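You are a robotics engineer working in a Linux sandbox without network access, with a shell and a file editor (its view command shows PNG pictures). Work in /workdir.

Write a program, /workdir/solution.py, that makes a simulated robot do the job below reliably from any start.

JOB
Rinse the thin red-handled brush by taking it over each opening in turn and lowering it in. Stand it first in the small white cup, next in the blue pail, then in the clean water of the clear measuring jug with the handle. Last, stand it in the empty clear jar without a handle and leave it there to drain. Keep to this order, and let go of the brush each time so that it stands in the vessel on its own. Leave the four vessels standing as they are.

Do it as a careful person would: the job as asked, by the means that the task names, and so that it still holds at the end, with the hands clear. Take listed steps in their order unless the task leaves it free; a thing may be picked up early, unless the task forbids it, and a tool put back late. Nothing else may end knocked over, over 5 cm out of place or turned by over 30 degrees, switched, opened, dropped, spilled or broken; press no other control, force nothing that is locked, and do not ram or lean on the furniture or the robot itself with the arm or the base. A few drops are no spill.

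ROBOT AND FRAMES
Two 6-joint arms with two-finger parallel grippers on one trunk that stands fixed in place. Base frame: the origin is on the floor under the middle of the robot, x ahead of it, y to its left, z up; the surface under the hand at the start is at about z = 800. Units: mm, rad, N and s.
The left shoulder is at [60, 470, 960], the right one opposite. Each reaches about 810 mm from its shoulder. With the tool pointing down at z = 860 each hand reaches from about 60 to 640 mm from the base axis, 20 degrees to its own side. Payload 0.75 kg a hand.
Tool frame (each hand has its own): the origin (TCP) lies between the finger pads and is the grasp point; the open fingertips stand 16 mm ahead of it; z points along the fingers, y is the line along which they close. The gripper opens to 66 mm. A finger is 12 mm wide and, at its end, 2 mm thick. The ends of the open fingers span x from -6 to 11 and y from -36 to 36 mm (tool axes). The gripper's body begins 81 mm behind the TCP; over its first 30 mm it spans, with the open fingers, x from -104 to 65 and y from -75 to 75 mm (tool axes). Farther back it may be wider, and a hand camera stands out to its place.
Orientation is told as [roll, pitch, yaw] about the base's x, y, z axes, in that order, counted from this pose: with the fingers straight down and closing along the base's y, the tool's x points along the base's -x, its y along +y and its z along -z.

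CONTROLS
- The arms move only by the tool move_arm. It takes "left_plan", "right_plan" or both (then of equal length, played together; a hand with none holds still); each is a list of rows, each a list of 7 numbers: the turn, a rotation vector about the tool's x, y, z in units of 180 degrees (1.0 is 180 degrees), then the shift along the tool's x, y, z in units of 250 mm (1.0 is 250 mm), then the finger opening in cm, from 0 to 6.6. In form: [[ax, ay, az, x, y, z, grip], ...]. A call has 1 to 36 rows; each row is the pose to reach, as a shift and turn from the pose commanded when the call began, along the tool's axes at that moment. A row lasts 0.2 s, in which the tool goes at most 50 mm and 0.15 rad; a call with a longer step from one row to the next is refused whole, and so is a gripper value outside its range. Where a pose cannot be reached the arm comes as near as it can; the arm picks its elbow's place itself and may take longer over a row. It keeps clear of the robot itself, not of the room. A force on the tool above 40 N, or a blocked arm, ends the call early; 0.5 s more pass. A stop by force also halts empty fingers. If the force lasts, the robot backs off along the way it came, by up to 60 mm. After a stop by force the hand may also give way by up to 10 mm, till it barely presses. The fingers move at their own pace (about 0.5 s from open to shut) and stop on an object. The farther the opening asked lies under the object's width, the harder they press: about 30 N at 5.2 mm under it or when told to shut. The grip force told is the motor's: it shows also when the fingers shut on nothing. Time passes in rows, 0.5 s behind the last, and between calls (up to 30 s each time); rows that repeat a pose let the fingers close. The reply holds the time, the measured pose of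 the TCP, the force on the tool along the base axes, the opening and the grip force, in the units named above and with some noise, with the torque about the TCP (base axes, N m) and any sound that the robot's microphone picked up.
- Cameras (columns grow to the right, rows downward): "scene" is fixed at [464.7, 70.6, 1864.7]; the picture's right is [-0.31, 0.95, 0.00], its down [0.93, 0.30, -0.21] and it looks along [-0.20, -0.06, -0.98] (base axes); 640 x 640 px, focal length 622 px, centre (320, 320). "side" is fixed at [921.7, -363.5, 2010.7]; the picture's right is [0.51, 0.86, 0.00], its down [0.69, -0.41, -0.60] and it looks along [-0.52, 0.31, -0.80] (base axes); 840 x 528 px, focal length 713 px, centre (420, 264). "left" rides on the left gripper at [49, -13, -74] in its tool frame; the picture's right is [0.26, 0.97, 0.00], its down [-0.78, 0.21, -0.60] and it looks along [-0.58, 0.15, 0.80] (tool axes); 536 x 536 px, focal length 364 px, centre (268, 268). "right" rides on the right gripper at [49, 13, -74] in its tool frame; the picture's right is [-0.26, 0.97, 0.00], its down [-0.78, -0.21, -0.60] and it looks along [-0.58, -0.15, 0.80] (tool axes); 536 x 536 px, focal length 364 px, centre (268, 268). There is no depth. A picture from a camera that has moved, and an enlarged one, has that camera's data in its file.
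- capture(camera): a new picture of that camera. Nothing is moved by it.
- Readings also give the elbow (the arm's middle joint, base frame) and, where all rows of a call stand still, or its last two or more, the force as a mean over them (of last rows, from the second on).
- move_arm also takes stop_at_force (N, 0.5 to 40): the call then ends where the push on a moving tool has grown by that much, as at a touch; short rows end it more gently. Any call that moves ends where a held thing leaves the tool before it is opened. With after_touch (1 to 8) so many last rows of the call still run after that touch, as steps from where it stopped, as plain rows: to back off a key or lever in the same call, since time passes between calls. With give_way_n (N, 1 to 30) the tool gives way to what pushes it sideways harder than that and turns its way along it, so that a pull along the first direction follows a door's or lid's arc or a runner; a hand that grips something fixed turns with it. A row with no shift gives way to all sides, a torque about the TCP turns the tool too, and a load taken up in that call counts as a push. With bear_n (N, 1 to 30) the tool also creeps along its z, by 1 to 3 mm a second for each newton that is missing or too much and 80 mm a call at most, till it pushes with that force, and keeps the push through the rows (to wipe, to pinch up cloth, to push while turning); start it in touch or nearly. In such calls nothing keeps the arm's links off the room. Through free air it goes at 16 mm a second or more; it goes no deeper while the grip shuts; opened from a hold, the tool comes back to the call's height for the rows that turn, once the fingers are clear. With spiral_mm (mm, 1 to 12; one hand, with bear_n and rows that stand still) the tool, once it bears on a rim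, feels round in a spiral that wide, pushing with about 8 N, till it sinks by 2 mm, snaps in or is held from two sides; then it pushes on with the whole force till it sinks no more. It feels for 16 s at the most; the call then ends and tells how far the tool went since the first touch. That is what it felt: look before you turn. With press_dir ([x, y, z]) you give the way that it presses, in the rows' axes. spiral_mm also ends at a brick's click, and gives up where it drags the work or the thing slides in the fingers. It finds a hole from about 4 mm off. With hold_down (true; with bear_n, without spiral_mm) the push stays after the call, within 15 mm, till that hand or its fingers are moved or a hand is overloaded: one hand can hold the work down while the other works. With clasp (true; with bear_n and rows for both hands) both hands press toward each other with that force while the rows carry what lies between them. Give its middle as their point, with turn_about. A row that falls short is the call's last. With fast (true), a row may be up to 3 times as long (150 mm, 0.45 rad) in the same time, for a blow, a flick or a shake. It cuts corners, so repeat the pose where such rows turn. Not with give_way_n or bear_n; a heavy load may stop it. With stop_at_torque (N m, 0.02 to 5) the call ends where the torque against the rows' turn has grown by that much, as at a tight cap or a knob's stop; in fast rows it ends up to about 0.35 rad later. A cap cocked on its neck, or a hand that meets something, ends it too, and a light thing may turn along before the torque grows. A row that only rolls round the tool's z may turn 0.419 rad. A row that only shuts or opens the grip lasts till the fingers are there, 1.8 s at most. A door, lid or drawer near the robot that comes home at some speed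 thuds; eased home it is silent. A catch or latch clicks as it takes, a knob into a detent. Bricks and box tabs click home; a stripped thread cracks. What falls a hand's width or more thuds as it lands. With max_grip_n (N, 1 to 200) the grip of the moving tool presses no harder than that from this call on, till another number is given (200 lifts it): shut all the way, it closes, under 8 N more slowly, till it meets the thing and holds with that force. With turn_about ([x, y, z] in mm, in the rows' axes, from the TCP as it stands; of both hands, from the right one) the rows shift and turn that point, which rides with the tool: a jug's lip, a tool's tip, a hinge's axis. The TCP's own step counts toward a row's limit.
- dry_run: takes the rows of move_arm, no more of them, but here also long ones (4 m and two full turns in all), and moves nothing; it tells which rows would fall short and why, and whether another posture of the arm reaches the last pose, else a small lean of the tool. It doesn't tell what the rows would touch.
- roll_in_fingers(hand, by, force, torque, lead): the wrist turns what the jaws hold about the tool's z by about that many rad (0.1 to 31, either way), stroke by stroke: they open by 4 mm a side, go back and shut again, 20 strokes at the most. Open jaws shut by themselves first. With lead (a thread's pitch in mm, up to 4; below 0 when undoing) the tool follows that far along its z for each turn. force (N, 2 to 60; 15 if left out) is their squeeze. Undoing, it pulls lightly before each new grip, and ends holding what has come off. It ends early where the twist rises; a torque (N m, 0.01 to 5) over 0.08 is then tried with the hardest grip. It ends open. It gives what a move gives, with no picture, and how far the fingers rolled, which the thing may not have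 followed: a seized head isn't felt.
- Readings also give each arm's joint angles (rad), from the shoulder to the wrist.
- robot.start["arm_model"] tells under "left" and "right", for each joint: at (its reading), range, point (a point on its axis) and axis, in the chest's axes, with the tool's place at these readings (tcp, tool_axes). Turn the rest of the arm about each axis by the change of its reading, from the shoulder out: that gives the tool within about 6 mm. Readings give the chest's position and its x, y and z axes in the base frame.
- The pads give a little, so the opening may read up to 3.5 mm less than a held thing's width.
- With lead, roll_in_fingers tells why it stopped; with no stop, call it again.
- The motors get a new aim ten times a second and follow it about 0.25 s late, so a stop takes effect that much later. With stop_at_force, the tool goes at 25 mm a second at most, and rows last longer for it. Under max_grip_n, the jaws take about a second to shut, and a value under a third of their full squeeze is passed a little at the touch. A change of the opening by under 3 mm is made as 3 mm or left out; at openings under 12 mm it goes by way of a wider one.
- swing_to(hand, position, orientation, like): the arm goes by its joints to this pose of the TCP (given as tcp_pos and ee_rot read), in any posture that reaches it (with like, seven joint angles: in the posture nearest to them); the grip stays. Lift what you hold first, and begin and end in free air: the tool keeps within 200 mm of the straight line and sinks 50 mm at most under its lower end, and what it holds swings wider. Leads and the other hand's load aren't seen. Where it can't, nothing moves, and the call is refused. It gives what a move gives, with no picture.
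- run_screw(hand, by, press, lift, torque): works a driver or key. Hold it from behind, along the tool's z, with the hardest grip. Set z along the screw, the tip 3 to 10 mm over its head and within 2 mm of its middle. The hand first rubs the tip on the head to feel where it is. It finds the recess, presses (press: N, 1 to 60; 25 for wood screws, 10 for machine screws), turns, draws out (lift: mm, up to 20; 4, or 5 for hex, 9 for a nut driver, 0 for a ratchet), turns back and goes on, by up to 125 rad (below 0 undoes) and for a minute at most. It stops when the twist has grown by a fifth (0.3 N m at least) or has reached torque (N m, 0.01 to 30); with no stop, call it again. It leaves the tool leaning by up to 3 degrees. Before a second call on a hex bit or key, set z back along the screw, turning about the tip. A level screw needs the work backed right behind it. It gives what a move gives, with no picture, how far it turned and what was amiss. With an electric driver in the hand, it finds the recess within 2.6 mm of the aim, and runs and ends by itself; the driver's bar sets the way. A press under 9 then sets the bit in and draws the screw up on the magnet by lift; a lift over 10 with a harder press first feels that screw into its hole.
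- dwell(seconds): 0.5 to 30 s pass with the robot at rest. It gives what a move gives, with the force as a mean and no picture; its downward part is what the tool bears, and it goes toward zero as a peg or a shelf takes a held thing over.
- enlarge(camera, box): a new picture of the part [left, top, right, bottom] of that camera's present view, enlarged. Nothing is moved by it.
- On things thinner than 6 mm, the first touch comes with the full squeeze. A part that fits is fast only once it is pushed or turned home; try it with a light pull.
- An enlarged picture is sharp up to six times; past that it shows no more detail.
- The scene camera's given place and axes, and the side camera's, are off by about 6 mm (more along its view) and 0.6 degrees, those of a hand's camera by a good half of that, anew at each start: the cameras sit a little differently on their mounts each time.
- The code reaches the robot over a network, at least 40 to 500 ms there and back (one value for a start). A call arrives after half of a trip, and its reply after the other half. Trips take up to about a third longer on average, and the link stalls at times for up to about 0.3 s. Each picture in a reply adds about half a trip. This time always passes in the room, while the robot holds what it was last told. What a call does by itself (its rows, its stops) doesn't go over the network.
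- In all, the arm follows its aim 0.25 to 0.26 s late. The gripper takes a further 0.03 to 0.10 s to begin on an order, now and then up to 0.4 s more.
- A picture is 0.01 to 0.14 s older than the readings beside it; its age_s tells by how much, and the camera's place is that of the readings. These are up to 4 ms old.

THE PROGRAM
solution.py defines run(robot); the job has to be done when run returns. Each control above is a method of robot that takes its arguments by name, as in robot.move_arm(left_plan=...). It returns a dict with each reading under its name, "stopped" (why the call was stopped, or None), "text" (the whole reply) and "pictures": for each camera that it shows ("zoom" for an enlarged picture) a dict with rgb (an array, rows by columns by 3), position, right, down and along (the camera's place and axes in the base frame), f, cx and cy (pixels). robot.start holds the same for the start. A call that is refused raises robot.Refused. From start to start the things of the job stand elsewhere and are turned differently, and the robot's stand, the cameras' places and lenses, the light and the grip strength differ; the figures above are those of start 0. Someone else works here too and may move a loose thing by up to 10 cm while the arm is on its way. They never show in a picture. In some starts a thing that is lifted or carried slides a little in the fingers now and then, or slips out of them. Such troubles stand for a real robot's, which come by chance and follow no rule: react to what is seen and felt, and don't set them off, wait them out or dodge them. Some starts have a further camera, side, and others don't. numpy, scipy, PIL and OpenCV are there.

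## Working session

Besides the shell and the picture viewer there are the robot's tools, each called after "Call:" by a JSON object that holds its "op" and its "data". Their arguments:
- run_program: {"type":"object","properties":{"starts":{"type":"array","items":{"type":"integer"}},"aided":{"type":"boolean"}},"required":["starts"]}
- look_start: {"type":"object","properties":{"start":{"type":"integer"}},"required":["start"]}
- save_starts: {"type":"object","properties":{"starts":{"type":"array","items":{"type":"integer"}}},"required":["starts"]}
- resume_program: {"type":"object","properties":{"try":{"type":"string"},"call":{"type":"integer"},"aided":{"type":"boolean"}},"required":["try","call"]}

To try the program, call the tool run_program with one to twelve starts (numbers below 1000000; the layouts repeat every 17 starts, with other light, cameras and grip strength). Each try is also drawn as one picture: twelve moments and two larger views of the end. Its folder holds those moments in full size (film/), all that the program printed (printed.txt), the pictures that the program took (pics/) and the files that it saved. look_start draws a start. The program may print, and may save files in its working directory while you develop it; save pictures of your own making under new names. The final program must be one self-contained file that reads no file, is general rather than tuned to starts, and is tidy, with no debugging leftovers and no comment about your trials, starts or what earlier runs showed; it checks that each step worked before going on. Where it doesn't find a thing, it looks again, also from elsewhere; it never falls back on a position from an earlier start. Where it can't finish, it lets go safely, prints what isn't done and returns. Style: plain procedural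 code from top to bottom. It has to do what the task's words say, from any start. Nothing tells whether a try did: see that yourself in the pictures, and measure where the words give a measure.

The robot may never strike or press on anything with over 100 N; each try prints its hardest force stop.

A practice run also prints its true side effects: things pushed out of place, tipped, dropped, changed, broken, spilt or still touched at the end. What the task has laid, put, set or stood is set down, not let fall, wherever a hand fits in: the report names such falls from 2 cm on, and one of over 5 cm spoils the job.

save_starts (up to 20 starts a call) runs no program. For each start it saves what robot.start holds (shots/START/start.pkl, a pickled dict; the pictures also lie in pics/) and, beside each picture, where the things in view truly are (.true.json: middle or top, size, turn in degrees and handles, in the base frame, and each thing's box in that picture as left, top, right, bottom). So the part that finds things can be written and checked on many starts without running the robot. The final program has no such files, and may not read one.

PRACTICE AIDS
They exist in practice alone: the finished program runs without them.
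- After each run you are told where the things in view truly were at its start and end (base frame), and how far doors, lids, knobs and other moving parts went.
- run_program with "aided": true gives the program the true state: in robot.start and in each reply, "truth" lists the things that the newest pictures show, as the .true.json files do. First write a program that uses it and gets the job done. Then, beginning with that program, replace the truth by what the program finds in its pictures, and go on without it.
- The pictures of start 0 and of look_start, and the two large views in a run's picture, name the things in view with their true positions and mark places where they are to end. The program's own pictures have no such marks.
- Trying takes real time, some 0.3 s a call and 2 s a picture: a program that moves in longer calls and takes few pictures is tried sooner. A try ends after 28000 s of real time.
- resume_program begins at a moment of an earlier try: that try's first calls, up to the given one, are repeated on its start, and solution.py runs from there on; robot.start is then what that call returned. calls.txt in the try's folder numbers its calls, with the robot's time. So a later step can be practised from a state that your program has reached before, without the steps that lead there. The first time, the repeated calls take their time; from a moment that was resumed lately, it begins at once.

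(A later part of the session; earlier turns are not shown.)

```bash
cd /workdir; cat src/c_plan.py
```

```text
# ---------------------------------------------------------------- planning

def pinch_hold(station, angle, depth):
    """Butt and axis, in tool axes, of a brush pinched at a station along it, at an angle to the fingers."""
    axis = np.array([np.sin(np.radians(angle)), 0, np.cos(np.radians(angle))])
    return np.array([FINGER_X, 0, depth]) - station * axis, axis


def tool_for(hold, tip, axis, roll):
    """Tool pose that gives the held brush this tip and axis; roll turns the hand round the brush."""
    x = unit(np.cross([0, 1, 0], hold[1]))
    R = attitude(*lean_of(axis), roll) @ np.array([x, np.cross(hold[1], x), hold[1]])
    return tip - rotate(R, tip_of(hold)), R


def above(world, name):
    return np.r_[world["places"][name], TABLE + VESSELS[name]["height"] + HOVER]


def lifted_tip(world, brush, source):
    """Where the bristles go when the brush is taken up: over the vessel's middle, or up from the table."""
    return above(world, source) if source else tip_of(brush) + 110 * UP - 30 * brush[1]


def posture_cost(world, arm, hold, brush, roll, raised):
    """Cost of each way to stand by the brush, hold it and have it raised: high where space or joint range is short."""
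    p, R = tool_for(hold, tip_of(brush), brush[1], roll)
    q = inverse(arm, np.stack([p, p - STANDOFF * R[..., 2], p + raised - tip_of(brush)]), R)
    room = joint_room(q).min(0)
    able = (room > 0.04) & (np.ptp(q, axis=0).max(-1) < 1.2)
    q, room, R = q[:, able], room[able], R[able]
    P, radii, fingers = arm_balls(arm, q, AJAR)
    gap = gap_to_vessels(world["places"], P) - radii
    gap = np.where(fingers, 3 * gap, np.minimum(gap, gap_to_furniture(P) - radii)).min((0, 2))
    cost = np.full(able.shape, np.inf)
    cost[able] = (np.where(gap > 3, np.maximum(0, 30 - gap) / 9, np.inf) ** 2 + (np.maximum(0, 0.3 - room) / 0.12) ** 2
                  + (np.maximum(0, 0.95 - q[..., 2].min(0)) / 0.3) ** 2 + (np.maximum(0, 0.6 - q[..., 4].min(0)) / 0.25) ** 2
                  + 0.3 * q[0, :, 3] ** 2 + 2 * (1 + R[:, 2, 2]) ** 2 + 2 * R[:, 2, 1] ** 2)
    return cost


def stance(world, name, azimuth, gap):
    """The brush as it is let go: bristles near the corner of the floor, shaft a gap short of the rim."""
    return leaning_brush(world["places"], name, azimuth, VESSELS[name]["corner"] - 5, gap)


def placing_costs(world, arm, hold, name):
    """Cost of each of the stances in which the held brush may be stood in a vessel."""
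    azimuth, gap, roll = STANCES.T
    brush = stance(world, name, azimuth, gap)
    resting = leaning_brush(world["places"], name, azimuth, VESSELS[name]["corner"])
    sinking = BRUSH_LENGTH / 2 * (resting[1][:, 2] - brush[1][:, 2])
    others = {other: xy for other, xy in world["places"].items() if other != name}
    crowding = np.maximum(0, 45 - gap_to_vessels(others, brush_points(*brush, 6)).min(-1))
    return posture_cost(world, arm, hold, brush, roll, above(world, name)) + (sinking / 8) ** 2 + (crowding / 10) ** 2


def pick_options(world, brush, source, target, onward, lying=False):
    """For each hand and hold, the cost, by pose of the brush and roll, of taking it to the target and on from there."""
    options = []
    brush = brush[0][..., None, :], brush[1][..., None, :]
    for arm in world["arms"].values():
        for station, angle in grid(*(LYING_PINCHES if lying else STANDING_PINCHES)):
            hold = pinch_hold(station, angle, 15 if lying else 7)
            cost = posture_cost(world, arm, hold, brush, ROLLS, lifted_tip(world, brush, source))
            cost += (max(0, 44 - np.linalg.norm(brush_points(*hold) - arm["mount"][0], axis=1).min()) / 10) ** 2
            if lying:
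                cost += ((station - 100) / 42) ** 2 + np.where(np.abs(np.sin(ROLLS)) < 0.01, 0, np.inf)
            else:
                cost += ((station - 55) / 26) ** 2
            if target and np.isfinite(cost).any():
                cost += (placing_costs(world, arm, hold, target) + onward).min()
            if np.isfinite(cost).any():
                options.append((cost, arm, hold))
    return options


def onward_costs(world, name):
    """Cost, for each of the stances in a vessel, of taking the brush on from there through the vessels that remain."""
    if name not in ORDER[:-1]:
        return 0
    following = ORDER[ORDER.index(name) + 1]
    brush = leaning_brush(world["places"], name, ROLLS, VESSELS[name]["corner"])
    cost = np.full(len(ROLLS), 60.0)
    for option in pick_options(world, brush, name, following, onward_costs(world, following)):
        cost = np.minimum(cost, option[0].min(1))
    cost = np.minimum(cost - cost.min(), 20)
    return np.interp(STANCES[:, 0], ROLLS, 0.7 * cost + 0.15 * (np.roll(cost, 1) + np.roll(cost, -1)))


def plan_pick(world, target, onward):
    """The best hand, hold and roll for taking the brush to the target (or just for taking it up), or None."""
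    brush = world["brush"]
    options = pick_options(world, brush, vessel_holding(world["places"], brush), target, onward, is_lying(brush))
    if not options:
        return None
    cost, arm, hold = min(options, key=lambda option: option[0].min())
    return arm, hold, ROLLS[cost.argmin()]


def plan_stance(world, arm, name, onward):
    """Azimuth, gap and roll of the best stance for the brush as it is held, or None."""
    azimuth, gap, roll = STANCES.T
    q = inverse(arm, *tool_for(arm["held"], above(world, name), stance(world, name, azimuth, gap)[1], roll))
    cost = placing_costs(world, arm, arm["held"], name) + onward + 0.4 * np.abs(q - arm["q"]).sum(1)
    return STANCES[cost.argmin()] if np.isfinite(cost.min()) else None


def plan_lay_down(world, arm, name):
    """Tool pose that lays the held brush, as flat as may be, on a free part of the table near the named vessel."""
    spots = np.array(list(world["places"].values()))
    xs, ys = np.linspace(spots[:, 0].min(), spots[:, 0].max(), 6), np.arange(spots[:, 1].min() - 200, spots[:, 1].max() + 200, 40)
    x, y, azimuth, slope, roll = grid(xs, ys, ROLLS[::2], np.radians([0, 12, 25, 45]), [0, np.pi]).T
    axis = attitude(azimuth, np.pi / 2 - slope, 0)[..., 2]
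    tip = np.c_[x, y, LYING + 0 * x] + BRUSH_LENGTH / 2 * axis * [1, 1, 0]
    brush = tip - BRUSH_LENGTH * axis, axis
    crowding = np.maximum(0, 80 - gap_to_vessels(world["places"], brush_points(*brush, 8)).min(-1))
    cost = np.minimum(posture_cost(world, arm, arm["held"], brush, roll, tip + 110 * UP), 1000)
    cost += (crowding / 10) ** 2 + 60 * slope + np.hypot(x - world["places"][name][0], y - world["places"][name][1]) / 100
    cost += 1000 * (gap_to_vessels(world["places"], tip * [1, 1, 0] + TABLE * UP) < 10)
    best = cost.argmin()
    return tool_for(arm["held"], tip[best], axis[best], roll[best])
```

```bash
cd /workdir; cat src/e_job.py; cat dev/foot.py
```

```text
# ---------------------------------------------------------------- the job

def park(robot, world, arm, y=500.0, x=400.0):
    """Puts a hand aside, with its camera looking along the row of vessels."""
    if arm["held"] is None and arm["opening"] != WIDE:
        set_fingers(robot, arm, WIDE)
    side = -SIDE[arm["name"]]
    goal = inverse(arm, np.array([x, side * y, TABLE + 360]), attitude(side * np.pi / 2, 0.55, 0))
    if np.abs(goal - arm["q"]).max() > 0.15:
        travel(robot, world, arm, goal)


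def survey(robot, world):
    """Finds the vessels and the brush with the hands out of the way, from other spots too if need be."""
    for y, x in ((500, 400), (380, 300), (330, 520), (600, 450), (500, 400)):
        for arm in world["arms"].values():
            park(robot, world, arm, y, x)
            if arm["mount"] is None:
                picture = robot.capture(camera=arm["name"])["pictures"][arm["name"]]
                arm["mount"] = calibrate_mount(robot.start, arm["name"], picture)
        look(robot, world)
        if world["brush"] is not None and len(world["seen"]) == len(ORDER):
            break
    return world["brush"] is not None and len(world["places"]) == len(ORDER)


def let_go(robot, arm):
    """Opens the fingers and draws them back."""
    set_fingers(robot, arm, AJAR)
    p, R = true_pose(arm)
    slide_to(robot, arm, p - STANDOFF * R[:, 2], R, 18.0)


def pick(robot, world, arm, hold, roll):
    """Takes the brush up. Returns whether it is in the fingers."""
    source, lying = vessel_holding(world["places"], world["brush"]), is_lying(world["brush"])
    set_fingers(robot, arm, AJAR)
    p, R = tool_for(hold, tip_of(world["brush"]), world["brush"][1], roll)
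    if not (travel(robot, world, arm, inverse(arm, p - STANDOFF * R[:, 2], R)) and look_closely(robot, world, source)):
        return False
    p, R = tool_for(hold, tip_of(world["brush"]), world["brush"][1], roll)
    there = settle_at(robot, arm, p - 22 * R[:, 2], R) and look_closely(robot, world)
    if there:
        p, R = tool_for(hold, tip_of(world["brush"]), world["brush"][1], roll)
        there = feel_down(robot, arm, p, R) if lying else settle_at(robot, arm, p, R)
    if there and set_fingers(robot, arm, 0) and has_grip(arm):
        arm["held"] = hold
        arm["shift"] = arm["shift"] + lying * (p - true_pose(arm)[0]) * UP
        slide_to(robot, arm, p + 20 * UP, R)
        if arm["held"] is not None:
            slide_to(robot, arm, p + lifted_tip(world, world["brush"], source) - tip_of(world["brush"]), R, 16.0)
        look_closely(robot, world)
    if arm["held"] is None:
        let_go(robot, arm)
    return arm["held"] is not None


def lower(robot, world, arm, name, azimuth, gap, roll):
    """Lowers the brush from over the opening until its bristles are seen on the floor. Returns whether they are."""
    for height, leeway in ((VESSELS[name]["height"] + HOVER, None), (25, 4), (0, 4), (0, 8), (0, 12)):
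        brush = stance(world, name, azimuth, gap)
        way = above(world, name) - tip_of(brush)
        p, R = tool_for(arm["held"], tip_of(brush) + way * min(1, height / way[2]), brush[1], roll)
        if not slide_to(robot, arm, p, R, free=height > 0) or (leeway and not look_closely(robot, world, name)):
            break
        if arm["held"] is None:
            break
        if leeway and vessel_holding(world["places"], world["brush"]) == name and tip_of(world["brush"])[2] < FLOOR + leeway:
            return True
    if arm["held"] is not None:
        p, R = true_pose(arm)
        slide_to(robot, arm, p + UP * max(0, above(world, name)[2] - tip_of(held_brush(arm))[2]), R)
    return False


def stand(robot, world, arm, name, onward):
    """Carries the held brush over a vessel's opening, lowers it in and lets go. Returns whether it came to that."""
    for _ in range(7):
        choice = None if arm["held"] is None else plan_stance(world, arm, name, onward)
        if choice is None:
            break
        azimuth, gap, roll = choice
        pose = tool_for(arm["held"], above(world, name), stance(world, name, azimuth, gap)[1], roll)
        arrived = travel(robot, world, arm, inverse(arm, *pose))
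        as_expected = look_closely(robot, world, name)
        if arm["held"] is None:
            break
        if world["brush"] is None or name not in world["seen"]:
            survey(robot, world)
        elif arrived and as_expected and lower(robot, world, arm, name, *choice):
            let_go(robot, arm)
            world["brush"] = leaning_brush(world["places"], name, azimuth, VESSELS[name]["corner"])
            robot.dwell(seconds=2)
            look_closely(robot, world, name)
            return True
    return False


def lay_down(robot, world, arm, name):
    """Brings the held brush down on to the table."""
    p, R = plan_lay_down(world, arm, name)
    travel(robot, world, arm, inverse(arm, p + 110 * UP, R))
    slide_to(robot, arm, p + 25 * UP, R)
    feel_down(robot, arm, p, R)


def transfer(robot, world, name):
    """Takes the brush to the named vessel. Where that cannot be done, it is set down anew where it came from.

    Returns whether it has been stood in the named vessel."""
    source = vessel_holding(world["places"], world["brush"])
    for target in (name, source, None):
        onward = onward_costs(world, target)
        plan = plan_pick(world, target, onward)
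        if plan:
            break
    else:
        return False
    arm = plan[0]
    nearest = max(SIDE[arm["name"]] * y for y in (world["places"][name][1], world["brush"][0][1]))
    park(robot, world, world["arms"][OTHER[arm["name"]]], np.clip(nearest + 480, 300, 550))
    if not (look(robot, world) and pick(robot, world, *plan)):
        return False
    if target and stand(robot, world, arm, target, onward):
        return target == name
    if source and arm["held"] is not None and stand(robot, world, arm, source, onward_costs(world, source)):
        return False
    if arm["held"] is not None:
        lay_down(robot, world, arm, name)
    let_go(robot, arm)
    return False


def rinse_in(robot, world, name):
    """Returns whether the brush has been seen standing on its own in the named vessel."""
    for _ in range(6):
        stood = transfer(robot, world, name) and vessel_holding(world["places"], world["brush"]) == name
        if (not stood or name == ORDER[-1]) and not survey(robot, world):
            return False
        if vessel_holding(world["places"], world["brush"]) == name:
            return True
    return False


def run(robot):
    world = dict(places={}, seen=[], brush=None, scene=camera_pose(robot.start["pictures"]["scene"]),
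                 arms={hand: make_arm(robot.start, hand) for hand in HANDS})
    if not survey(robot, world):
        missing = [name for name in ORDER if name not in world["places"]] + ["brush"] * (world["brush"] is None)
        print("Nothing done. Not found:", ", ".join(missing))
        return
    for step, name in enumerate(ORDER):
        if not rinse_in(robot, world, name):
            print("Not done: the brush has not been stood in the", ", ".join(ORDER[step:]))
            return
    print("Done: the brush has stood in the cup, the pail and the jug, and is left in the jar.")


# ======== dev footer
import pickle, time, traceback
np.set_printoptions(precision=1, suppress=True, linewidth=220)
_NM={'mixing cup':'cup','water pail':'pail','measuring jug':'jug','clear water jar':'jar'}
_S=dict(truth={}, clock=0, n=0, calls=0, pics=[], reply=None, fits=[])
_out=open('log.txt','w')
def _p(*a):
    print('%3d %5.1f'%(_S['calls'],_S['clock']),*a,file=_out,flush=True)
def _truexy():
    o={}
    for t in _S['truth'].values():
        if t['name'] in _NM:
            c=np.array(t['centre'][:2]); a=np.radians(t['yaw'])
            if _NM[t['name']]=='jug':
                d=np.array(t['handles'][0][:2])-c; c=c-15*d/np.linalg.norm(d)
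            if _NM[t['name']]=='pail': c=c+2*np.array([np.sin(a),-np.cos(a)])
            o[_NM[t['name']]]=c
    return o
def _truebrush():
    t=_S['truth'].get('red round brush')
    if t:
        a=np.radians(t['yaw']); c=np.array(t['centre']); h=t['foot_top_z'][1]-t['foot_top_z'][0]
        tl=np.arcsin(np.clip(h/210.24,0,1))-0.048 if h>22 else 0.
        ax=np.array([np.cos(a)*np.cos(tl),np.sin(a)*np.cos(tl),-np.sin(tl)])
        return c-105*ax, ax
class _Spy:
    def __init__(s,r): s.r=r; s.start=r.start; s.Refused=r.Refused
    def __getattr__(s,k):
        def f(**kw):
            rep=getattr(s.r,k)(**kw); _S['calls']+=1
            _S['clock']=rep.get('clock',_S['clock'])
            for t in rep.get('truth') or []: _S['truth'][t['name']]=t
            if rep.get('stopped'): _p('STOPPED',k,rep['stopped'],'|',rep['text'][:300].replace('\n',' '))
            if k in('capture','enlarge'): _S['pics']+=list(rep['pictures'].values())
            else: _S['reply']=rep
            return rep
        return f
_look,_adjust=look,adjust
def adjust(views,*a):
    r=_adjust(views,*a)
    if len(views)>1: _S['fits'].append(r)
    return r
def look(robot,world,focus=None,name=None):
    _S.update(pics=[],fits=[],truth={}); t0=time.process_time(); import copy; w0=copy.deepcopy(world)
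    ok=_look(robot,world,focus,name); _S['n']+=1
    pickle.dump(dict(world=w0,focus=focus,name=name,reply={k:v for k,v in _S['reply'].items() if k!='pictures'},truth=_S['truth'],pics=[dict(p,rgb=cv2.imencode('.png',p['rgb'])[1]) for p in _S['pics']]),open('look%02d.pkl'%_S['n'],'wb'))
    fit=[f for f in _S['fits'] if f['places'] is world['places']]
    if not fit: _p('LOOK',_S['n'],'nothing'); return ok
    views,places,brush,sup,strain=[fit[0][k] for k in ('views','places','brush','support','strain')]
    msg='LOOK %d %s t%.1f sup %s brush %s others %s strain %d'%(_S['n'],ok,time.process_time()-t0,sup[:,:4].round().astype(int).tolist(),sup[:,4].round().astype(int).tolist(),[int(f['support'][:,4].sum()) for f in _S['fits'] if f is not fit[0]],strain)
    if name and name not in world['seen']: msg+=' UNSEEN '+name
    for n in places:
        if n in w0['places'] and np.linalg.norm(places[n]-w0['places'][n])>2.5: msg+=' MOVED %s %s'%(n,places[n]-w0['places'][n])
    for (h,a),v in zip(world['arms'].items(),views[1:]):
        if np.abs(a['q']-w0['arms'][h]['seen_at']).max()>.01 if w0['arms'][h]['seen_at'] is not None else 1: msg+='\n            %s fix %s'%(h,v['fix']*[1,1,1,57,57,57])
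        if a['held'] is not None: msg+=' held %s %.0f tipshift %s w %.1f'%(a['held'][0],np.degrees(np.arctan2(a['held'][1][0],a['held'][1][2])),tip_of(a['held'])-tip_of(w0['arms'][h]['held']),a['width'])
    tb,tx=_truebrush(),_truexy()
    if brush is not None:
        msg+='\n            tip %s lean %.0f in %s'%(tip_of(brush),np.degrees(lean_of(brush[1])[1]),vessel_holding(places,brush))
        if tb is not None and tx:
            n=min(tx,key=lambda n:np.linalg.norm(tx[n]-tip_of(tb)[:2])); g=np.r_[places.get(n,tx[n])-tx[n],0]
            msg+=' ERR butt %s tip %s gauge %s truetip %s'%(brush[0]-tb[0]-g,tip_of(brush)-tip_of(tb)-g,g[:2],tip_of(tb)-np.r_[tx[n],800])
    _p(msg)
    tiles=[]
    for pic,v in zip(_S['pics'],views):
        im=np.ascontiguousarray(pic['rgb']).copy(); P,T,sh=outlines(v['C'],places,brush)
        for p,s in zip(project(v,P,T)[0],sh):
            if abs(p)<2000: cv2.circle(im,(int((p.real-.5)*16),int((p.imag-.5)*16)),14,(0,255,0) if s[4]>0 else (255,255,0),-1,cv2.LINE_AA,4)
        tiles.append(cv2.resize(im,(536,536),interpolation=cv2.INTER_AREA))
    cv2.imwrite('look%02d.jpg'%_S['n'],np.hstack(tiles)[...,::-1])
    return ok
def _wrap(name,show):
    f=globals()[name]
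    def g(*a,**k):
        t0=time.process_time(); r=f(*a,**k); m=show(r,*a,**k)
        if m: _p(name,m,'t%.1f'%(time.process_time()-t0) if time.process_time()-t0>1 else '')
        return r
    globals()[name]=g
_wrap('slide_to',lambda r,rb,arm,p,R,*a,**k:'%s err %s %.1f deg F %s'%(r,true_pose(arm)[0]-p,np.degrees(np.linalg.norm(to_rotvec(true_pose(arm)[1].T@R))),np.array(_S['reply'][arm['name']+'_ft_force']).round()))
_wrap('travel',lambda r,rb,w,arm,q:'%s %s q %s err %s margin %.0f'%(arm['name'],r,q,arm['p']-forward(arm,q)[0],_S['margin']))
_wrap('route_margin',lambda r,*a:_S.update(margin=r))
_wrap('set_fingers',lambda r,rb,arm,o:'%s %s %.1f F %s'%(arm['name'],r,arm['width'],np.array(_S['reply'][arm['name']+'_ft_force']).round()) if o==0 else '')
_wrap('plan_pick',lambda r,w,t,o:'%s: %s'%(t,r and '%s station %.0f angle %.0f roll %.0f'%(r[0]['name'],(np.array([3,0,7])-r[1][0])@r[1][1],np.degrees(np.arcsin(r[1][1][0])),np.degrees(r[2]))))
_wrap('plan_stance',lambda r,w,arm,n,o:'%s: %s'%(n,r if r is None else r*[57.3,1,57.3]))
_wrap('feel_down',lambda r,rb,arm,p,R:'ends %s'%(true_pose(arm)[0]-p))
_wrap('survey',lambda r,*a:str(r))
_wrap('plan_lay_down',lambda r,*a:str(r[0]))
_wrap('transfer',lambda r,rb,w,t:'=========== %s %s'%(t,r))
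_run=run
def run(robot):
    try: _run(_Spy(robot))
    except Exception: _p(traceback.format_exc()); raise
```

```bash
cd /workdir; cat dev/brief.py; cat dev/sheet.py; cat dev/replay.py; cat dev/lib.py; cat runs/010_start1014/log.txt | cut -c1-260
```

```text
import sys,re
def brief(d):
    t=open(d+'/log.txt').read().replace('\n            ',' | ')
    print('#####',d)
    for l in t.split('\n'):
        keep=False
        if 'LOOK' in l:
            m=re.search(r'ERR butt \[(.*?)\] tip \[(.*?)\]',l)
            e=max(abs(float(v)) for g in m.groups() for v in g.split()) if m else 0
            mv=[max(abs(float(v)) for v in g.split()) for g in re.findall(r'MOVED \w+ \[(.*?)\]',l)]
            ts=[max(abs(float(v)) for v in g.split()) for g in re.findall(r'tipshift \[(.*?)\]',l)]
            keep=(' False ' in l and 'LOOK 1 ' not in l) or e>6 or max(mv+[0])>5 or max(ts+[0])>8
            l=re.sub(r'sup \[\[.*?\]\] ','',l); l=re.sub(r'gauge \[.*?\] ','',l); l=re.sub(r' t\d+\.\d ',' ',l)
            if '-v' not in sys.argv: l=re.sub(r'\| (left|right) fix \[.*?\] ','',l)
        elif 'STOPPED' in l: keep=True; l=l[:130]
        elif 'plan_' in l or 'feel_down' in l or 'survey' in l or 'transfer' in l or 'Error' in l: keep=True
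        elif 'travel' in l: keep='False' in l or float(l.split('margin')[1].split()[0])<-1
        elif 'slide_to' in l:
            m=re.search(r'err \[(.*?)\]',l); keep=max(abs(float(v)) for v in m.group(1).split())>5
        elif 'set_fingers' in l: keep=not 5<float(l.split()[5])<10
        if keep: print(re.sub(r' +',' ',l).replace('[ ','['))
for d in sys.argv[1:]:
    if d!='-v': brief(d)
import sys,cv2,numpy as np
d=sys.argv[1]; ims=[cv2.imread(f'{d}/look{int(n):02d}.jpg') for n in sys.argv[2:]]
for im,n in zip(ims,sys.argv[2:]): cv2.putText(im,n,(5,25),0,0.9,(0,0,255),2)
cv2.imwrite('/workdir/dev/a.png',np.vstack(ims))
# chained replay of recorded looks:  python dev/replay.py tag dir...
import sys,os
os.environ['OMP_NUM_THREADS']=os.environ['OPENBLAS_NUM_THREADS']='1'
exec(open('/workdir/dev/lib.py').read())
cv2.setNumThreads(1)
import copy
class Fake:
    def __init__(s,lens): s.start=dict(pictures=lens)
    def load(s,L):
        s.L=L; s.pics=[dict(p,rgb=cv2.imdecode(p['rgb'],1)) for p in L['pics']]; s.i=0
    def dwell(s,seconds): return s.L['reply']
    def capture(s,camera,box=None):
        p=s.pics[('scene','right','left').index(camera)]; return dict(pictures={camera:p,'zoom':p})
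    enlarge=capture
FITS=[]; _adj=adjust
def adjust(views,*a,**k):
    r=_adj(views,*a,**k)
    if len(views)>1: FITS.append(r)
    return r
def replay(d,upto=99,hook=None,show=()):
    out=[]; world=None
    for n in range(1,upto+1):
        f=f'{d}/look{n:02d}.pkl'
        if not os.path.exists(f): break
        L=pickle.load(open(f,'rb')); w0=L['world']
        if world is None:
            world=copy.deepcopy(w0); rb=Fake(None); rb.load(L); rb.start['pictures']=dict(zip(('scene','right','left'),rb.pics))
            for a in world['arms'].values(): a.setdefault('doubt',None)
        rb.load(L)
        for h,a in world['arms'].items():
            b=w0['arms'][h]
            if b['held'] is None and a['held'] is not None:
                a['held']=None
                v=vessel_holding(world['places'],world['brush']) if world['brush'] else None
                if v: world['brush']=leaning_brush(world['places'],v,lean_of(world['brush'][1])[0],VESSELS[v]['corner'])
            elif b['held'] is not None and a['held'] is None: a['held']=b['held']
            a['opening']=b['opening']
        if hook: hook(n,world,rb,L)
        before=copy.deepcopy(world); FITS.clear(); t0=time.process_time()
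        ok=look(rb,world,L['focus'],L.get('name')); t0=time.process_time()-t0
        tr=list(L['truth'].values()); tb,tx=truebrush(tr),truexy(tr); br=world['brush']
        r=dict(d=d,n=n,ok=ok,t=t0,found=br is not None,held=None,focus=L['focus'] is not None)
        fit=[f for f in FITS if f['places'] is world['places']][0]; r['sup']=fit['support']; r['strain']=fit['strain']; r['thick']=fit.get('thick'); r['ev']={k:vessel_scores(fit['views'],k,xy[None])[0] for k,xy in world['places'].items()}
        if tb is not None and tx:
            v=min(tx,key=lambda v:np.linalg.norm(tx[v]-tip_of(tb)[:2])); g=np.r_[world['places'][v]-tx[v],0]; r['v']=v
            r['g']={v:world['places'][v]-tx[v] for v in tx}
            err=lambda b:np.r_[b[0]-tb[0]-g,tip_of(b)-tip_of(tb)-g]
            if br is not None: r['err']=err(br)
            r['alts']=[(round(f['support'][:,4].sum()),round(np.abs(err(f['brush'])).max()),round(f['strain'])) for f in FITS if f['brush'] is not None]
        for h,a in world['arms'].items():
            if a['held'] is not None: r['held']=np.r_[a['held'][0]-before['arms'][h]['held'][0],tip_of(a['held'])-tip_of(before['arms'][h]['held'])]
        r['fix']=np.array([v['fix'][:6] for v in fit['views']])*[1,1,1,57,57,57]
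        out.append(r)
        if n in show:
            cv2.imwrite(f'/workdir/dev/show{list(show).index(n)}.png',np.hstack([cv2.resize(draw(p['rgb'],v,fit['places'],fit['brush']),(536,536),interpolation=cv2.INTER_AREA) for p,v in zip(rb.pics,fit['views'])])[...,::-1])
    return out
def line(r):
    np.set_printoptions(precision=1)
    return '%s %2d %s %s err %s held %s sup %s ves %s alts %s'%(r['d'][5:],r['n'],r['ok'],r.get('v'),r.get('err'),r['held'],r['sup'][:,4].round().astype(int),r['sup'][:,:4].sum(1).round().astype(int),r.get('alts'))
if __name__=='__main__' and len(sys.argv)>2:
    from multiprocessing import Pool
    with Pool(2) as p: R=sum(p.map(replay,sys.argv[2:],1),[])
    pickle.dump(R,open(f'/workdir/dev/R_{sys.argv[1]}.pkl','wb'))
    E=np.array([r['err'] for r in R if 'err' in r]); m=np.maximum(np.linalg.norm(E[:,:3],axis=1),np.linalg.norm(E[:,3:],axis=1))
    print(len(R),'notfound',sum(not r['found'] for r in R),'notok',sum(not r['ok'] for r in R),'rms',np.sqrt((E**2).mean(0)),'mean',E.mean(0),'pct',np.percentile(m,[50,75,90,97,100]),'t %.1f'%np.mean([r['t'] for r in R]))
    for r in R:
        if not r['found'] or ('err' in r and np.abs(r['err']).max()>6) or (not r['ok'] and r['n']>1): print(' '.join(line(r).split()))
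import pickle, time, sys, glob
for f in ('a_head','b_kin','d_see','c_plan','e_job'): exec(compile(open(f'/workdir/src/{f}.py').read(), f, 'exec'))
np.set_printoptions(precision=2,suppress=True,linewidth=220)
NM={'mixing cup':'cup','water pail':'pail','measuring jug':'jug','clear water jar':'jar'}
def truexy(truth):
    o={}
    for t in truth:
        if t['name'] in NM:
            c=np.array(t['centre'][:2]); a=np.radians(t['yaw'])
            if NM[t['name']]=='jug':
                d=np.array(t['handles'][0][:2])-c; c=c-15*d/np.linalg.norm(d)
            if NM[t['name']]=='pail': c=c+2*np.array([np.sin(a),-np.cos(a)])
            o[NM[t['name']]]=c
    return o
def truebrush(truth):
    for t in truth:
        if t['name']=='red round brush':
            a=np.radians(t['yaw']); c=np.array(t['centre']); h=t['foot_top_z'][1]-t['foot_top_z'][0]
            tl=np.arcsin(np.clip(h/210.24,0,1))-0.048 if h>22 else 0.
            ax=np.array([np.cos(a)*np.cos(tl),np.sin(a)*np.cos(tl),-np.sin(tl)])
            return c-105*ax, ax
def draw(rgb,view,places,brush):
    im=np.ascontiguousarray(rgb).copy(); P,T,sh=outlines(view['C'],places,brush)
    for p,s in zip(project(view,P,T)[0],sh):
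        if abs(p)<2000: cv2.circle(im,(int((p.real-.5)*16),int((p.imag-.5)*16)),14,(0,255,0) if s[4]>0 else (255,255,0),-1,cv2.LINE_AA,4)
    return im
import json
def shotworld(i):
    s=pickle.load(open(f'shots/{i}/start.pkl','rb')); tr={}
    for f in glob.glob(f'shots/{i}/pics/*.true.json'):
        j=json.load(open(f)); j=j if isinstance(j,list) else j.get('things',j)
        for t in j: tr[t['name']]=t
    tr=list(tr.values())
    return dict(places=truexy(tr),brush=truebrush(tr),arms={h:dict(make_arm(s,h),mount=(np.array([49,13.*SIDE[h],-74]),None)) for h in HANDS})
  1   4.2 travel right True q [-0.4  0.1  1.3  0.6  2.  -1.8] err [ 1.5 -0.1 -2.2] margin 232 
  3  10.3 travel left True q [ 0.4  0.1  1.3 -0.6  2.   1.8] err [ 1.  -0.1 -1.9] margin 225 
  8  13.2 LOOK 1 False t8.3 sup [[58, 175, 0, 75], [49, 137, 0, 71], [43, 132, 0, 63]] brush [44, 43, 19] others [84] strain 10
            right fix [ -2.8 -11.    1.7   1.7  -2.8  -1.2]
            left fix [ 2.6  4.4  2.7 -2.5  1.6 -1.1]
            tip [300.7 -20.  804.6] lean 90 in None ERR butt [ 1.3 -1.4 -0.5] tip [ 0.2 -1.4 -0.4] gauge [ 0.5 -3.6] truetip [-120.  -65.    5.]
  9  25.4 travel right True q [ 0.  -0.3  1.7  0.5  1.8 -1.4] err [ 0.7  0.2 -0.6] margin 242 
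 10  27.7 travel left True q [ 0.  -0.4  1.7 -0.5  1.7  1.5] err [-1.6  0.8  1.5] margin 160 
 14  29.0 LOOK 2 True t3.7 sup [[55, 173, 0, 75], [53, 128, 0, 72], [41, 156, 0, 49]] brush [47, 38, 20] others [105, 78] strain 6
            right fix [-2.5  2.1 -1.7  0.8  0.5  0.1]
            left fix [-0.9  0.5 -3.8 -0.2  0.4 -0. ]
            tip [301.4 -19.5 804.6] lean 90 in None ERR butt [ 0.8 -1.  -0.4] tip [ 0.6 -1.  -0.4] gauge [ 0.8 -3.5] truetip [-120.  -65.    5.]
 15  37.2 travel right True q [ 0.1  0.6  0.4  0.6  2.  -1.2] err [-0.2  1.3 -0.8] margin 235 
 16  40.2 travel left True q [-0.1  0.5  0.7 -0.5  1.9  1.3] err [ 0.9 -0.5 -0.3] margin 158 
 20  41.5 LOOK 3 True t3.7 sup [[58, 179, 0, 73], [11, 127, 0, 10], [51, 129, 0, 0]] brush [47, 5, 0] others [52, 46] strain 3
            right fix [ 1.4 -4.1  3.5  0.4  0.4  0.5]
            left fix [-0.4  4.5 -1.8  0.6  0.3  0.2]
            tip [301.6 -20.1 804.6] lean 90 in None ERR butt [ 0.5 -1.2 -0.3] tip [ 0.9 -1.2 -0.4] gauge [ 0.7 -3.8] truetip [-120.  -65.    5.]
 21  49.6 travel right True q [-0.5  0.4  0.7  0.5  2.2 -1.8] err [ 0.2 -0.4 -5.3] margin 237 
 22  52.7 travel left True q [ 0.5  0.4  0.8 -0.6  2.1  1.8] err [ 1.1  1.2 -3.3] margin 213 
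 26  54.0 LOOK 4 True t3.7 sup [[55, 177, 0, 77], [55, 142, 0, 88], [44, 143, 0, 33]] brush [46, 32, -4] others [73, 54] strain 5
            right fix [ 0.5 -1.4 -1.2 -1.5 -1.2 -0.4]
            left fix [-0.1 -2.7  0.8 -0.4 -1.4 -0.6]
            tip [301.3 -19.5 804.6] lean 90 in None ERR butt [ 1.2 -0.9 -0.6] tip [ 0.4 -0.9 -0.4] gauge [ 0.9 -3.6] truetip [-120.  -65.    5.]
 27  61.2 travel right True q [-0.3  0.1  1.3  0.5  2.  -1.7] err [1.3 0.5 0.8] margin 234 
 28  63.4 travel left True q [ 0.3  0.   1.3 -0.5  1.9  1.7] err [ 0.6 -0.1  0.2] margin 240 
 32  64.6 LOOK 5 True t3.6 sup [[56, 176, 0, 76], [45, 135, 0, 87], [43, 142, 0, 59]] brush [43, 42, 28] others [110, 89] strain 2
            right fix [-0.3  1.7  0.1  0.4  0.2 -0.3]
            left fix [ 0.1 -1.4 -0.8 -0.4  0.3  0.5]
            tip [301.  -21.5 804.6] lean 90 in None ERR butt [ 1.  -2.9 -0.5] tip [ 0.1 -2.9 -0.4] gauge [ 0.9 -3.6] truetip [-120.  -65.    5.]
 32  64.6 survey False t26.2
```

```bash
cd /workdir; head -120 runs/010_start1016/log.txt | cut -c1-240
```

```text
  1   4.3 travel right True q [-0.4  0.1  1.3  0.6  2.  -1.8] err [ 1.4 -0.5 -2.6] margin 232 
  3  10.3 travel left True q [ 0.4  0.1  1.3 -0.6  2.   1.8] err [ 1.3 -0.3 -1.4] margin 233 
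  8  13.2 LOOK 1 False t8.6 sup [[78, 227, 130, 92], [68, 140, 109, 82], [7, 137, 45, 41]] brush [52, 44, 23] others [85] strain 11
            right fix [-9.1  0.5  0.1 -3.   2.6 -2.4]
            left fix [-12.9   4.9   4.5  -1.2  -4.7  -0.8]
            tip [338.2 -14.3 804.6] lean 90 in None ERR butt [ 0.7 -0.1 -0.4] tip [-0.8 -0.1 -0.4] gauge [-10.9   0.8] truetip [-84.  73.   5.]
  8  13.2 survey True t11.3
  8  13.2 plan_pick cup: right station 92 angle -68 roll 0 t2.3
  9  38.3 travel left True q [ 0.1  0.   1.3 -0.5  1.9  1.4] err [-0.5  1.5 -2.3] margin 158 
 13  39.5 LOOK 2 True t2.1 sup [[77, 227, 127, 88], [71, 145, 104, 82], [16, 130, 12, 48]] brush [52, 44, 25] others [120, 86] strain 8
            left fix [-0.5 -0.9 -4.1 -1.6 -0.  -0.2]
            tip [338.4 -14.3 804.6] lean 90 in None ERR butt [ 0.5 -0.1 -0.4] tip [-0.8 -0.1 -0.4] gauge [-10.7   0.8] truetip [-84.  73.   5.]
 15  48.2 travel right True q [ 0.7  0.2  2.   0.5  0.7 -1.3] err [-1.3  0.5 -1. ] margin 13 
 19  49.4 LOOK 3 True t2.7 sup [[98, 226, 0, 4], [20, 97, 49, 87], [15, 96, 0, 31]] brush [17, 25, 36] others [49, 83] strain 15 MOVED jug [ 2.8 -0.4]
            right fix [-4.9  0.5 -1.4  1.1 -3.4  2.9]
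            tip [339.  -15.  804.7] lean 90 in None ERR butt [ 0.2 -0.3 -0.3] tip [-0.4 -0.3 -0.3] gauge [-10.5   0.3] truetip [-84.  73.   5.]
 20  55.7 slide_to True err [-0.1  3.2  1.5] 0.4 deg F [-8. -9.  3.] 
 21  57.2 slide_to True err [ 0.7  0.9 -0.1] 0.4 deg F [0. 0. 4.] 
 25  58.4 LOOK 4 True t2.5 sup [[99, 231, 0, 9], [20, 26, 15, 22], [12, 98, 0, 32]] brush [0, 32, 35] others [68, -24, 46] strain 3
            right fix [-0.7 -0.3  0.2  0.1 -0.1 -0.2]
            tip [339.5 -14.6 804.8] lean 90 in None ERR butt [ 0.1  0.3 -0.3] tip [-0.5  0.3 -0.2] gauge [-10.1   0.1] truetip [-84.  73.   5.]
 26  63.8 slide_to True err [-0.2  0.  -0.4] 0.3 deg F [-7. -8.  5.] 
 27  65.3 slide_to True err [0.3 0.6 0.6] 0.4 deg F [-6. -5.  4.] 
 28  66.9 slide_to True err [0.3 0.7 0.2] 0.4 deg F [-6. -4.  5.] 
 29  68.4 slide_to True err [-0.5 -0.7 -1.5] 0.3 deg F [3. 1. 5.] 
 30  70.0 slide_to True err [-0.2  0.4 -0.3] 0.2 deg F [-7. -8.  4.] 
 31  71.5 slide_to True err [0.2 0.8 1.5] 0.7 deg F [ 5.  5. 11.] 
 32  73.0 slide_to True err [0.5 1.1 4.5] 0.6 deg F [-10. -10.  10.] 
 33  74.7 slide_to True err [0.8 1.5 0.6] 0.2 deg F [-3. -1. -6.] 
 33  74.7 feel_down ends [1.3 2.6 0.1] 
 34  76.1 set_fingers right True 8.9 F [-1. -0. -0.] 
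 35  77.8 slide_to True err [-1.7 -1.  -4.4] 0.6 deg F [ 1.  1. -9.] 
 36  81.2 slide_to True err [-0.2 -1.4 -1.1] 0.5 deg F [ -0.   2. -10.] 
 40  82.4 LOOK 5 True t2.1 sup [[101, 238, 6, 30], [36, 68, 19, 14], [13, 74, 0, 5]] brush [0, 21, 22] others [29] strain 8
            right fix [ 1.   1.6  2.  -0.9 -0.8 -0.4] held [ 90.8   0.6 -21.8] -68 tipshift [ 0.3 -0.1  0.2] w 8.9
            tip [343.5 -45.6 912.6] lean 88 in None ERR butt [0.5 5.3 3.2] tip [-0.4  5.3 -2.4] gauge [-9.9  0.1] truetip [-80.2  37.  115. ]
 40  82.4 plan_stance cup: [315.   6.  30.] 
 42  92.1 travel right True q [ 0.9  0.3  1.5 -0.7  1.  -1.5] err [-0.3  0.6  0.7] margin 1 
 46  93.3 LOOK 6 False t2.6 sup [[17, 155, 0, 0], [7, 64, 8, 3], [16, 120, 0, 21]] brush [14, 20, 34] others [70] strain 11 UNSEEN cup
            right fix [-0.8  6.1  7.7  2.7 -1.1  0.3] held [ 90.5   0.6 -22. ] -68 tipshift [-0.6 -0.2 -1. ] w 8.9
            tip [424.9 -71.2 921.1] lean 29 in None ERR butt [-2.5  2.2 -4.2] tip [-5.3  4.3 -2.2] gauge [-9.   0.6] truetip [  5.2  11.9 123.4]
 47 102.1 travel right True q [-0.4  0.1  1.2  0.5  2.  -1.7] err [-0.9 -2.1 -1.5] margin 2 
 48 104.2 travel left True q [ 0.3  0.1  1.2 -0.5  2.   1.7] err [0.1 0.2 0.4] margin 157 
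 52 105.4 LOOK 7 False t1.7 sup [[75, 236, 129, 91], [7, 29, 46, 28], [4, 109, 95, 56]] brush [0, 0, 0] others [12, 4] strain 16
            right fix [ 0.1 -5.2 -0.5  3.4 -0.9 -3.6] held [ 90.5   0.6 -22. ] -68 tipshift [0. 0. 0.] w 8.9
            left fix [-1.1  2.8 -2.5  1.  -0.4 -0.2]
 53 110.4 travel right True q [-0.  -0.3  1.7  0.5  1.9 -1.5] err [-0.5 -4.1 -1.8] margin 227 
 54 113.0 travel left True q [ 0.  -0.3  1.6 -0.5  1.8  1.4] err [ 0.2 -1.1  1.6] margin 159 
 58 114.2 LOOK 8 False t1.9 sup [[77, 230, 133, 75], [8, 38, 20, 32], [35, 139, 17, 40]] brush [0, 0, 0] others [-13, -4] strain 6
            right fix [ 1.5 -1.3  2.9 -0.   1.4 -0.5] held [ 90.5   0.6 -22. ] -68 tipshift [0. 0. 0.] w 8.9
            left fix [ 0.  -1.3  0.6 -1.3  0.9  0.3]
 59 120.2 travel right True q [ 0.1  0.6  0.4  0.6  2.1 -1.3] err [-0.5  2.9 -0.2] margin 228 
 60 123.6 travel left True q [-0.1  0.7  0.2 -0.6  2.1  1.1] err [  3.7  -0.8 -11.4] margin 153 
 64 124.8 LOOK 9 False t1.7 sup [[74, 230, 129, 83], [13, 26, 35, 22], [14, 135, 0, 18]] brush [0, 23, -2] others [17] strain 8
            right fix [-2.8  2.9  1.6 -1.6  1.9  2.8] held [ 91.6   0.5 -21.8] -67 tipshift [ 2.5 -0.5  3.5] w 8.9
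            left fix [-1.   3.3 -2.8 -0.2  0.8 -0. ]
            tip [ 506.8 -206.5 1157.3] lean 97 in None ERR butt [ 0.7  9.9 -3.1] tip [-7.3  8.7 37.8] gauge [-10.    0.1] truetip [  90.  -127.3  319.5]
 64 124.8 survey True t5.5
 64 124.8 plan_stance cup: [180.   6. 330.] 
 65 132.4 travel right True q [0.6 0.6 1.  0.7 1.8 1. ] err [ 0.8 -0.2 -1.7] margin 1 
 69 133.6 LOOK 10 False t2.2 sup [[18, 215, 0, 0], [22, 22, 0, 2], [15, 105, 0, 0]] brush [37, 21, -1] others [59] strain 9 UNSEEN cup
            right fix [ 0.   0.3  0.5 -4.6  0.7  0.1] held [ 92.9   1.2 -20.2] -68 tipshift [-0.  -0.8 -1.4] w 8.9
            tip [ 422.6 -105.3  907.1] lean 28 in None ERR butt [ 2.5 -4.6 19.3] tip [-1.4  0.4 16.6] gauge [-10.1   0.9] truetip [  0.1 -18.6  90.5]
 70 141.8 travel right True q [-0.4  0.1  1.3  0.6  2.  -1.8] err [ 0.6 -1.1 -4.5] margin 2 
 71 144.6 travel left True q [ 0.3  0.1  1.2 -0.5  2.   1.7] err [-1.1 -1.1 -8.9] margin 135 
 75 145.8 LOOK 11 False t2.3 sup [[78, 231, 131, 91], [7, 32, 31, 33], [1, 116, 94, 59]] brush [0, 0, 0] others [11, 12] strain 13
            right fix [ 5.3 -0.   3.2  3.5  1.8 -3.7] held [ 92.9   1.2 -20.2] -68 tipshift [0. 0. 0.] w 8.9
            left fix [ 1.5  0.3  0.7  1.  -1.7 -0.3]
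 76 151.5 travel right True q [-0.1 -0.4  1.8  0.5  1.8 -1.6] err [-1.1 -1.4  0.1] margin 223 
 77 153.8 travel left True q [-0.  -0.3  1.6 -0.5  1.8  1.4] err [-1.9 -1.9  4.7] margin 159 
 81 155.1 LOOK 12 True t2.1 sup [[77, 228, 133, 76], [17, 25, 19, 36], [32, 144, 14, 32]] brush [0, 22, 0] others [23] strain 2
            right fix [-0.5 -0.1  0.1 -0.1  0.1 -0. ] held [ 92.6   0.9 -20.7] -67 tipshift [ 0.1 -0.1  0.6] w 8.9
            left fix [-0.6 -1.9  1.1 -1.   0.6  0.2]
            tip [ 299.7 -263.6 1161.5] lean 99 in None ERR butt [ 1.4  9.  -1.5] tip [11.2  7.6 52. ] gauge [-9.8  0.4] truetip [-135.6 -183.6  309.5]
 81 155.1 survey True t4.6
 81 155.1 plan_stance cup: [195.   6. 315.] 
 82 163.2 travel right True q [0.5 0.6 1.1 0.8 1.7 0.8] err [2.1 2.5 0.8] margin 2 
 86 164.4 LOOK 13 False t2.1 sup [[33, 223, 0, 0], [26, 19, 0, 5], [23, 97, 0, 26]] brush [0, 0, 0] others [16, 20] strain 9 MOVED jar [0.3 2.7]
            right fix [-2.6 -3.7 -0.5 -1.8  0.7  3.6] held [ 92.6   0.9 -20.7] -67 tipshift [0. 0. 0.] w 8.9
 87 172.6 travel right True q [-0.4  0.   1.4  0.6  1.9 -1.8] err [ 2.7 -2.3 -0.9] margin 2 
 88 175.2 travel left True q [ 0.3  0.1  1.2 -0.5  2.   1.7] err [ 1.1  0.2 -2.5] margin 161 
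 92 176.4 LOOK 14 True t1.9 sup [[77, 233, 125, 82], [22, 40, 44, 12], [1, 114, 93, 64]] brush [0, 20, 0] others [16] strain 8 MOVED jar [ 0.3 -3. ]
            right fix [ 1.9 -1.3 -2.3 -2.7 -0.2 -0.5] held [ 92.5   0.9 -21. ] -67 tipshift [ 0.1 -0.   0.1] w 8.9
            left fix [-0.5  1.4 -0.7  1.2 -0.7 -0.3]
            tip [ 407.1 -388.  1149.9] lean 96 in None ERR butt [ 4.9 -6.3 -9.2] tip [ 5.2 -5.4 43.9] gauge [-9.9  0.5] truetip [ -22.2 -295.1  306. ]
 92 176.4 survey True t2.1
 92 176.4 plan_stance cup: [195.   6. 315.] 
 93 184.4 travel right True q [0.5 0.6 1.2 0.9 1.7 0.7] err [0.9 1.2 0.1] margin 2 
 97 185.7 LOOK 15 False t1.8 sup [[27, 223, 0, 0], [11, 37, 0, 15], [1, 123, 8, 18]] brush [0, 0, 0] others [-35, -25] strain 4 MOVED cup [ 5.7 15.2]
            right fix [-3.9 -1.8  1.3 -1.9 -0.9  1.2] held [ 92.5   0.9 -21. ] -67 tipshift [0. 0. 0.] w 8.8
            left fix [ 0.2 -0.2  0.2 -0.1  0.   0.2]
 98 193.4 travel right True q [-0.4  0.1  1.4  0.7  1.9 -1.8] err [ 0.9 -1.  -0.4] margin 2 
102 194.6 LOOK 16 False t2.1 sup [[76, 231, 126, 87], [6, 27, 32, 29], [0, 122, 93, 59]] brush [0, 22, -2] others [0] strain 11 MOVED cup [ -5.6 -15.1]
            right fix [-0.8  2.5  1.   3.4  1.5 -3.8] held [ 92.3   0.8 -21.3] -67 tipshift [-0.   0.2  0.1] w 8.8
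            tip [ 414.4 -380.5 1173.4] lean 102 in None ERR butt [  0.7  -7.4 -20.4] tip [11.6 -7.5 69.4] gauge [-9.8  0.7] truetip [ -21.4 -285.6  303.9]
102 194.6 survey True t2.2
102 194.6 plan_stance cup: [195.   6. 315.] 
103 202.7 travel right True q [0.5 0.6 1.1 0.8 1.7 0.7] err [ 1.   0.5 -0.5] margin 2 
107 204.0 LOOK 17 False t1.8 sup [[27, 217, 0, 0], [24, 33, 0, 18], [0, 85, 5, 19]] brush [0, 0, 0] others [-38, -38] strain 12 MOVED cup [ 4.1 25.7]
            right fix [-4.4  1.6  1.9 -4.2 -0.8  2.8] held [ 92.3   0.8 -21.3] -67 tipshift [0. 0. 0.] w 8.8
108 211.8 travel right True q [-0.4  0.1  1.4  0.7  1.9 -1.8] err [-0.8 -1.5 -1.5] margin 2 
112 213.0 LOOK 18 False t1.8 sup [[77, 232, 129, 85], [31, 34, 22, 22], [0, 118, 91, 63]] brush [0, 0, 0] others [16, 10] strain 6 MOVED cup [ -4.1 -25.9]
            right fix [ 5.2  2.8  0.   1.8  1.4 -0.1] held [ 92.3   0.8 -21.3] -67 tipshift [0. 0. 0.] w 8.8
113 218.1 travel right True q [-0.1 -0.4  1.8  0.6  1.7 -1.6] err [ 0.8 -1.4  3.6] margin 224 
114 220.5 travel left True q [ 0.  -0.3  1.6 -0.5  1.8  1.4] err [ 1.2 -0.6  0.3] margin 159 
118 221.8 LOOK 19 False t1.5 sup [[77, 231, 135, 74], [37, 60, 35, 27], [32, 139, 17, 38]] brush [0, 0, 0] others [-18, -19] strain 4
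            right fix [ 0.3  0.2 -0.5  0.2  0.1  0.1] held [ 92.3   0.8 -21.3] -67 tipshift [0. 0. 0.] w 8.8
            left fix [ 0.1 -1.7  2.6 -1.2  1.   0.5]
119 227.2 travel right True q [ 0.1  0.4  0.9  0.6  1.7 -1.4] err [-2.4  0.7 -2.4] margin 228 
120 230.4 travel left True q [-0.1  0.7  0.2 -0.6  2.1  1.1] err [0.3 0.6 0.9] margin 152 
124 231.6 LOOK 20 False t2.2 sup [[76, 232, 131, 76], [47, 71, 25, 36], [16, 139, 0, 15]] brush [0, 0, 0] others [-24, -23] strain 6
            right fix [ 0.2  6.1 -5.3  0.2 -2.3 -0.3] held [ 92.3   0.8 -21.3] -67 tipshift [0. 0. 0.] w 8.8
            left fix [ 2.6  1.9  1.9 -0.4  0.8 -0.1]
125 238.0 travel right True q [-0.6  0.4  0.8  0.6  2.1 -1.9] err [ 0.6  0.5 -0.8] margin 224 
126 239.7 travel left True q [ 0.5  0.5  0.6 -0.5  2.3  1.7] err [  55.3 -119.2  -10.3] margin 154 
130 240.9 LOOK 21 False t1.6 sup [[78, 229, 124, 89], [14, 40, 18, 12], [12, 142, 56, 39]] brush [0, 0, 0] others [0, -18] strain 4
            right fix [-0.1 -0.8 -0.   0.2 -0.2  0.6] held [ 92.3   0.8 -21.3] -67 tipshift [0. 0. 0.] w 8.8
            left fix [ 0.7 -0.4 -1.9  1.3 -0.2 -0.3]
131 245.7 travel right True q [-0.4  0.1  1.4  0.6  1.9 -1.8] err [ 0.4 -0.6 -2.8] margin 225 
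132 247.9 travel left True q [ 0.3  0.1  1.2 -0.5  2.   1.7] err [  54.6 -112.   -15.1] margin 162 
```

```bash
cd /workdir; python dev/sheet.py runs/010_start1016 5 6 7 10
```

```text
(no output)
```

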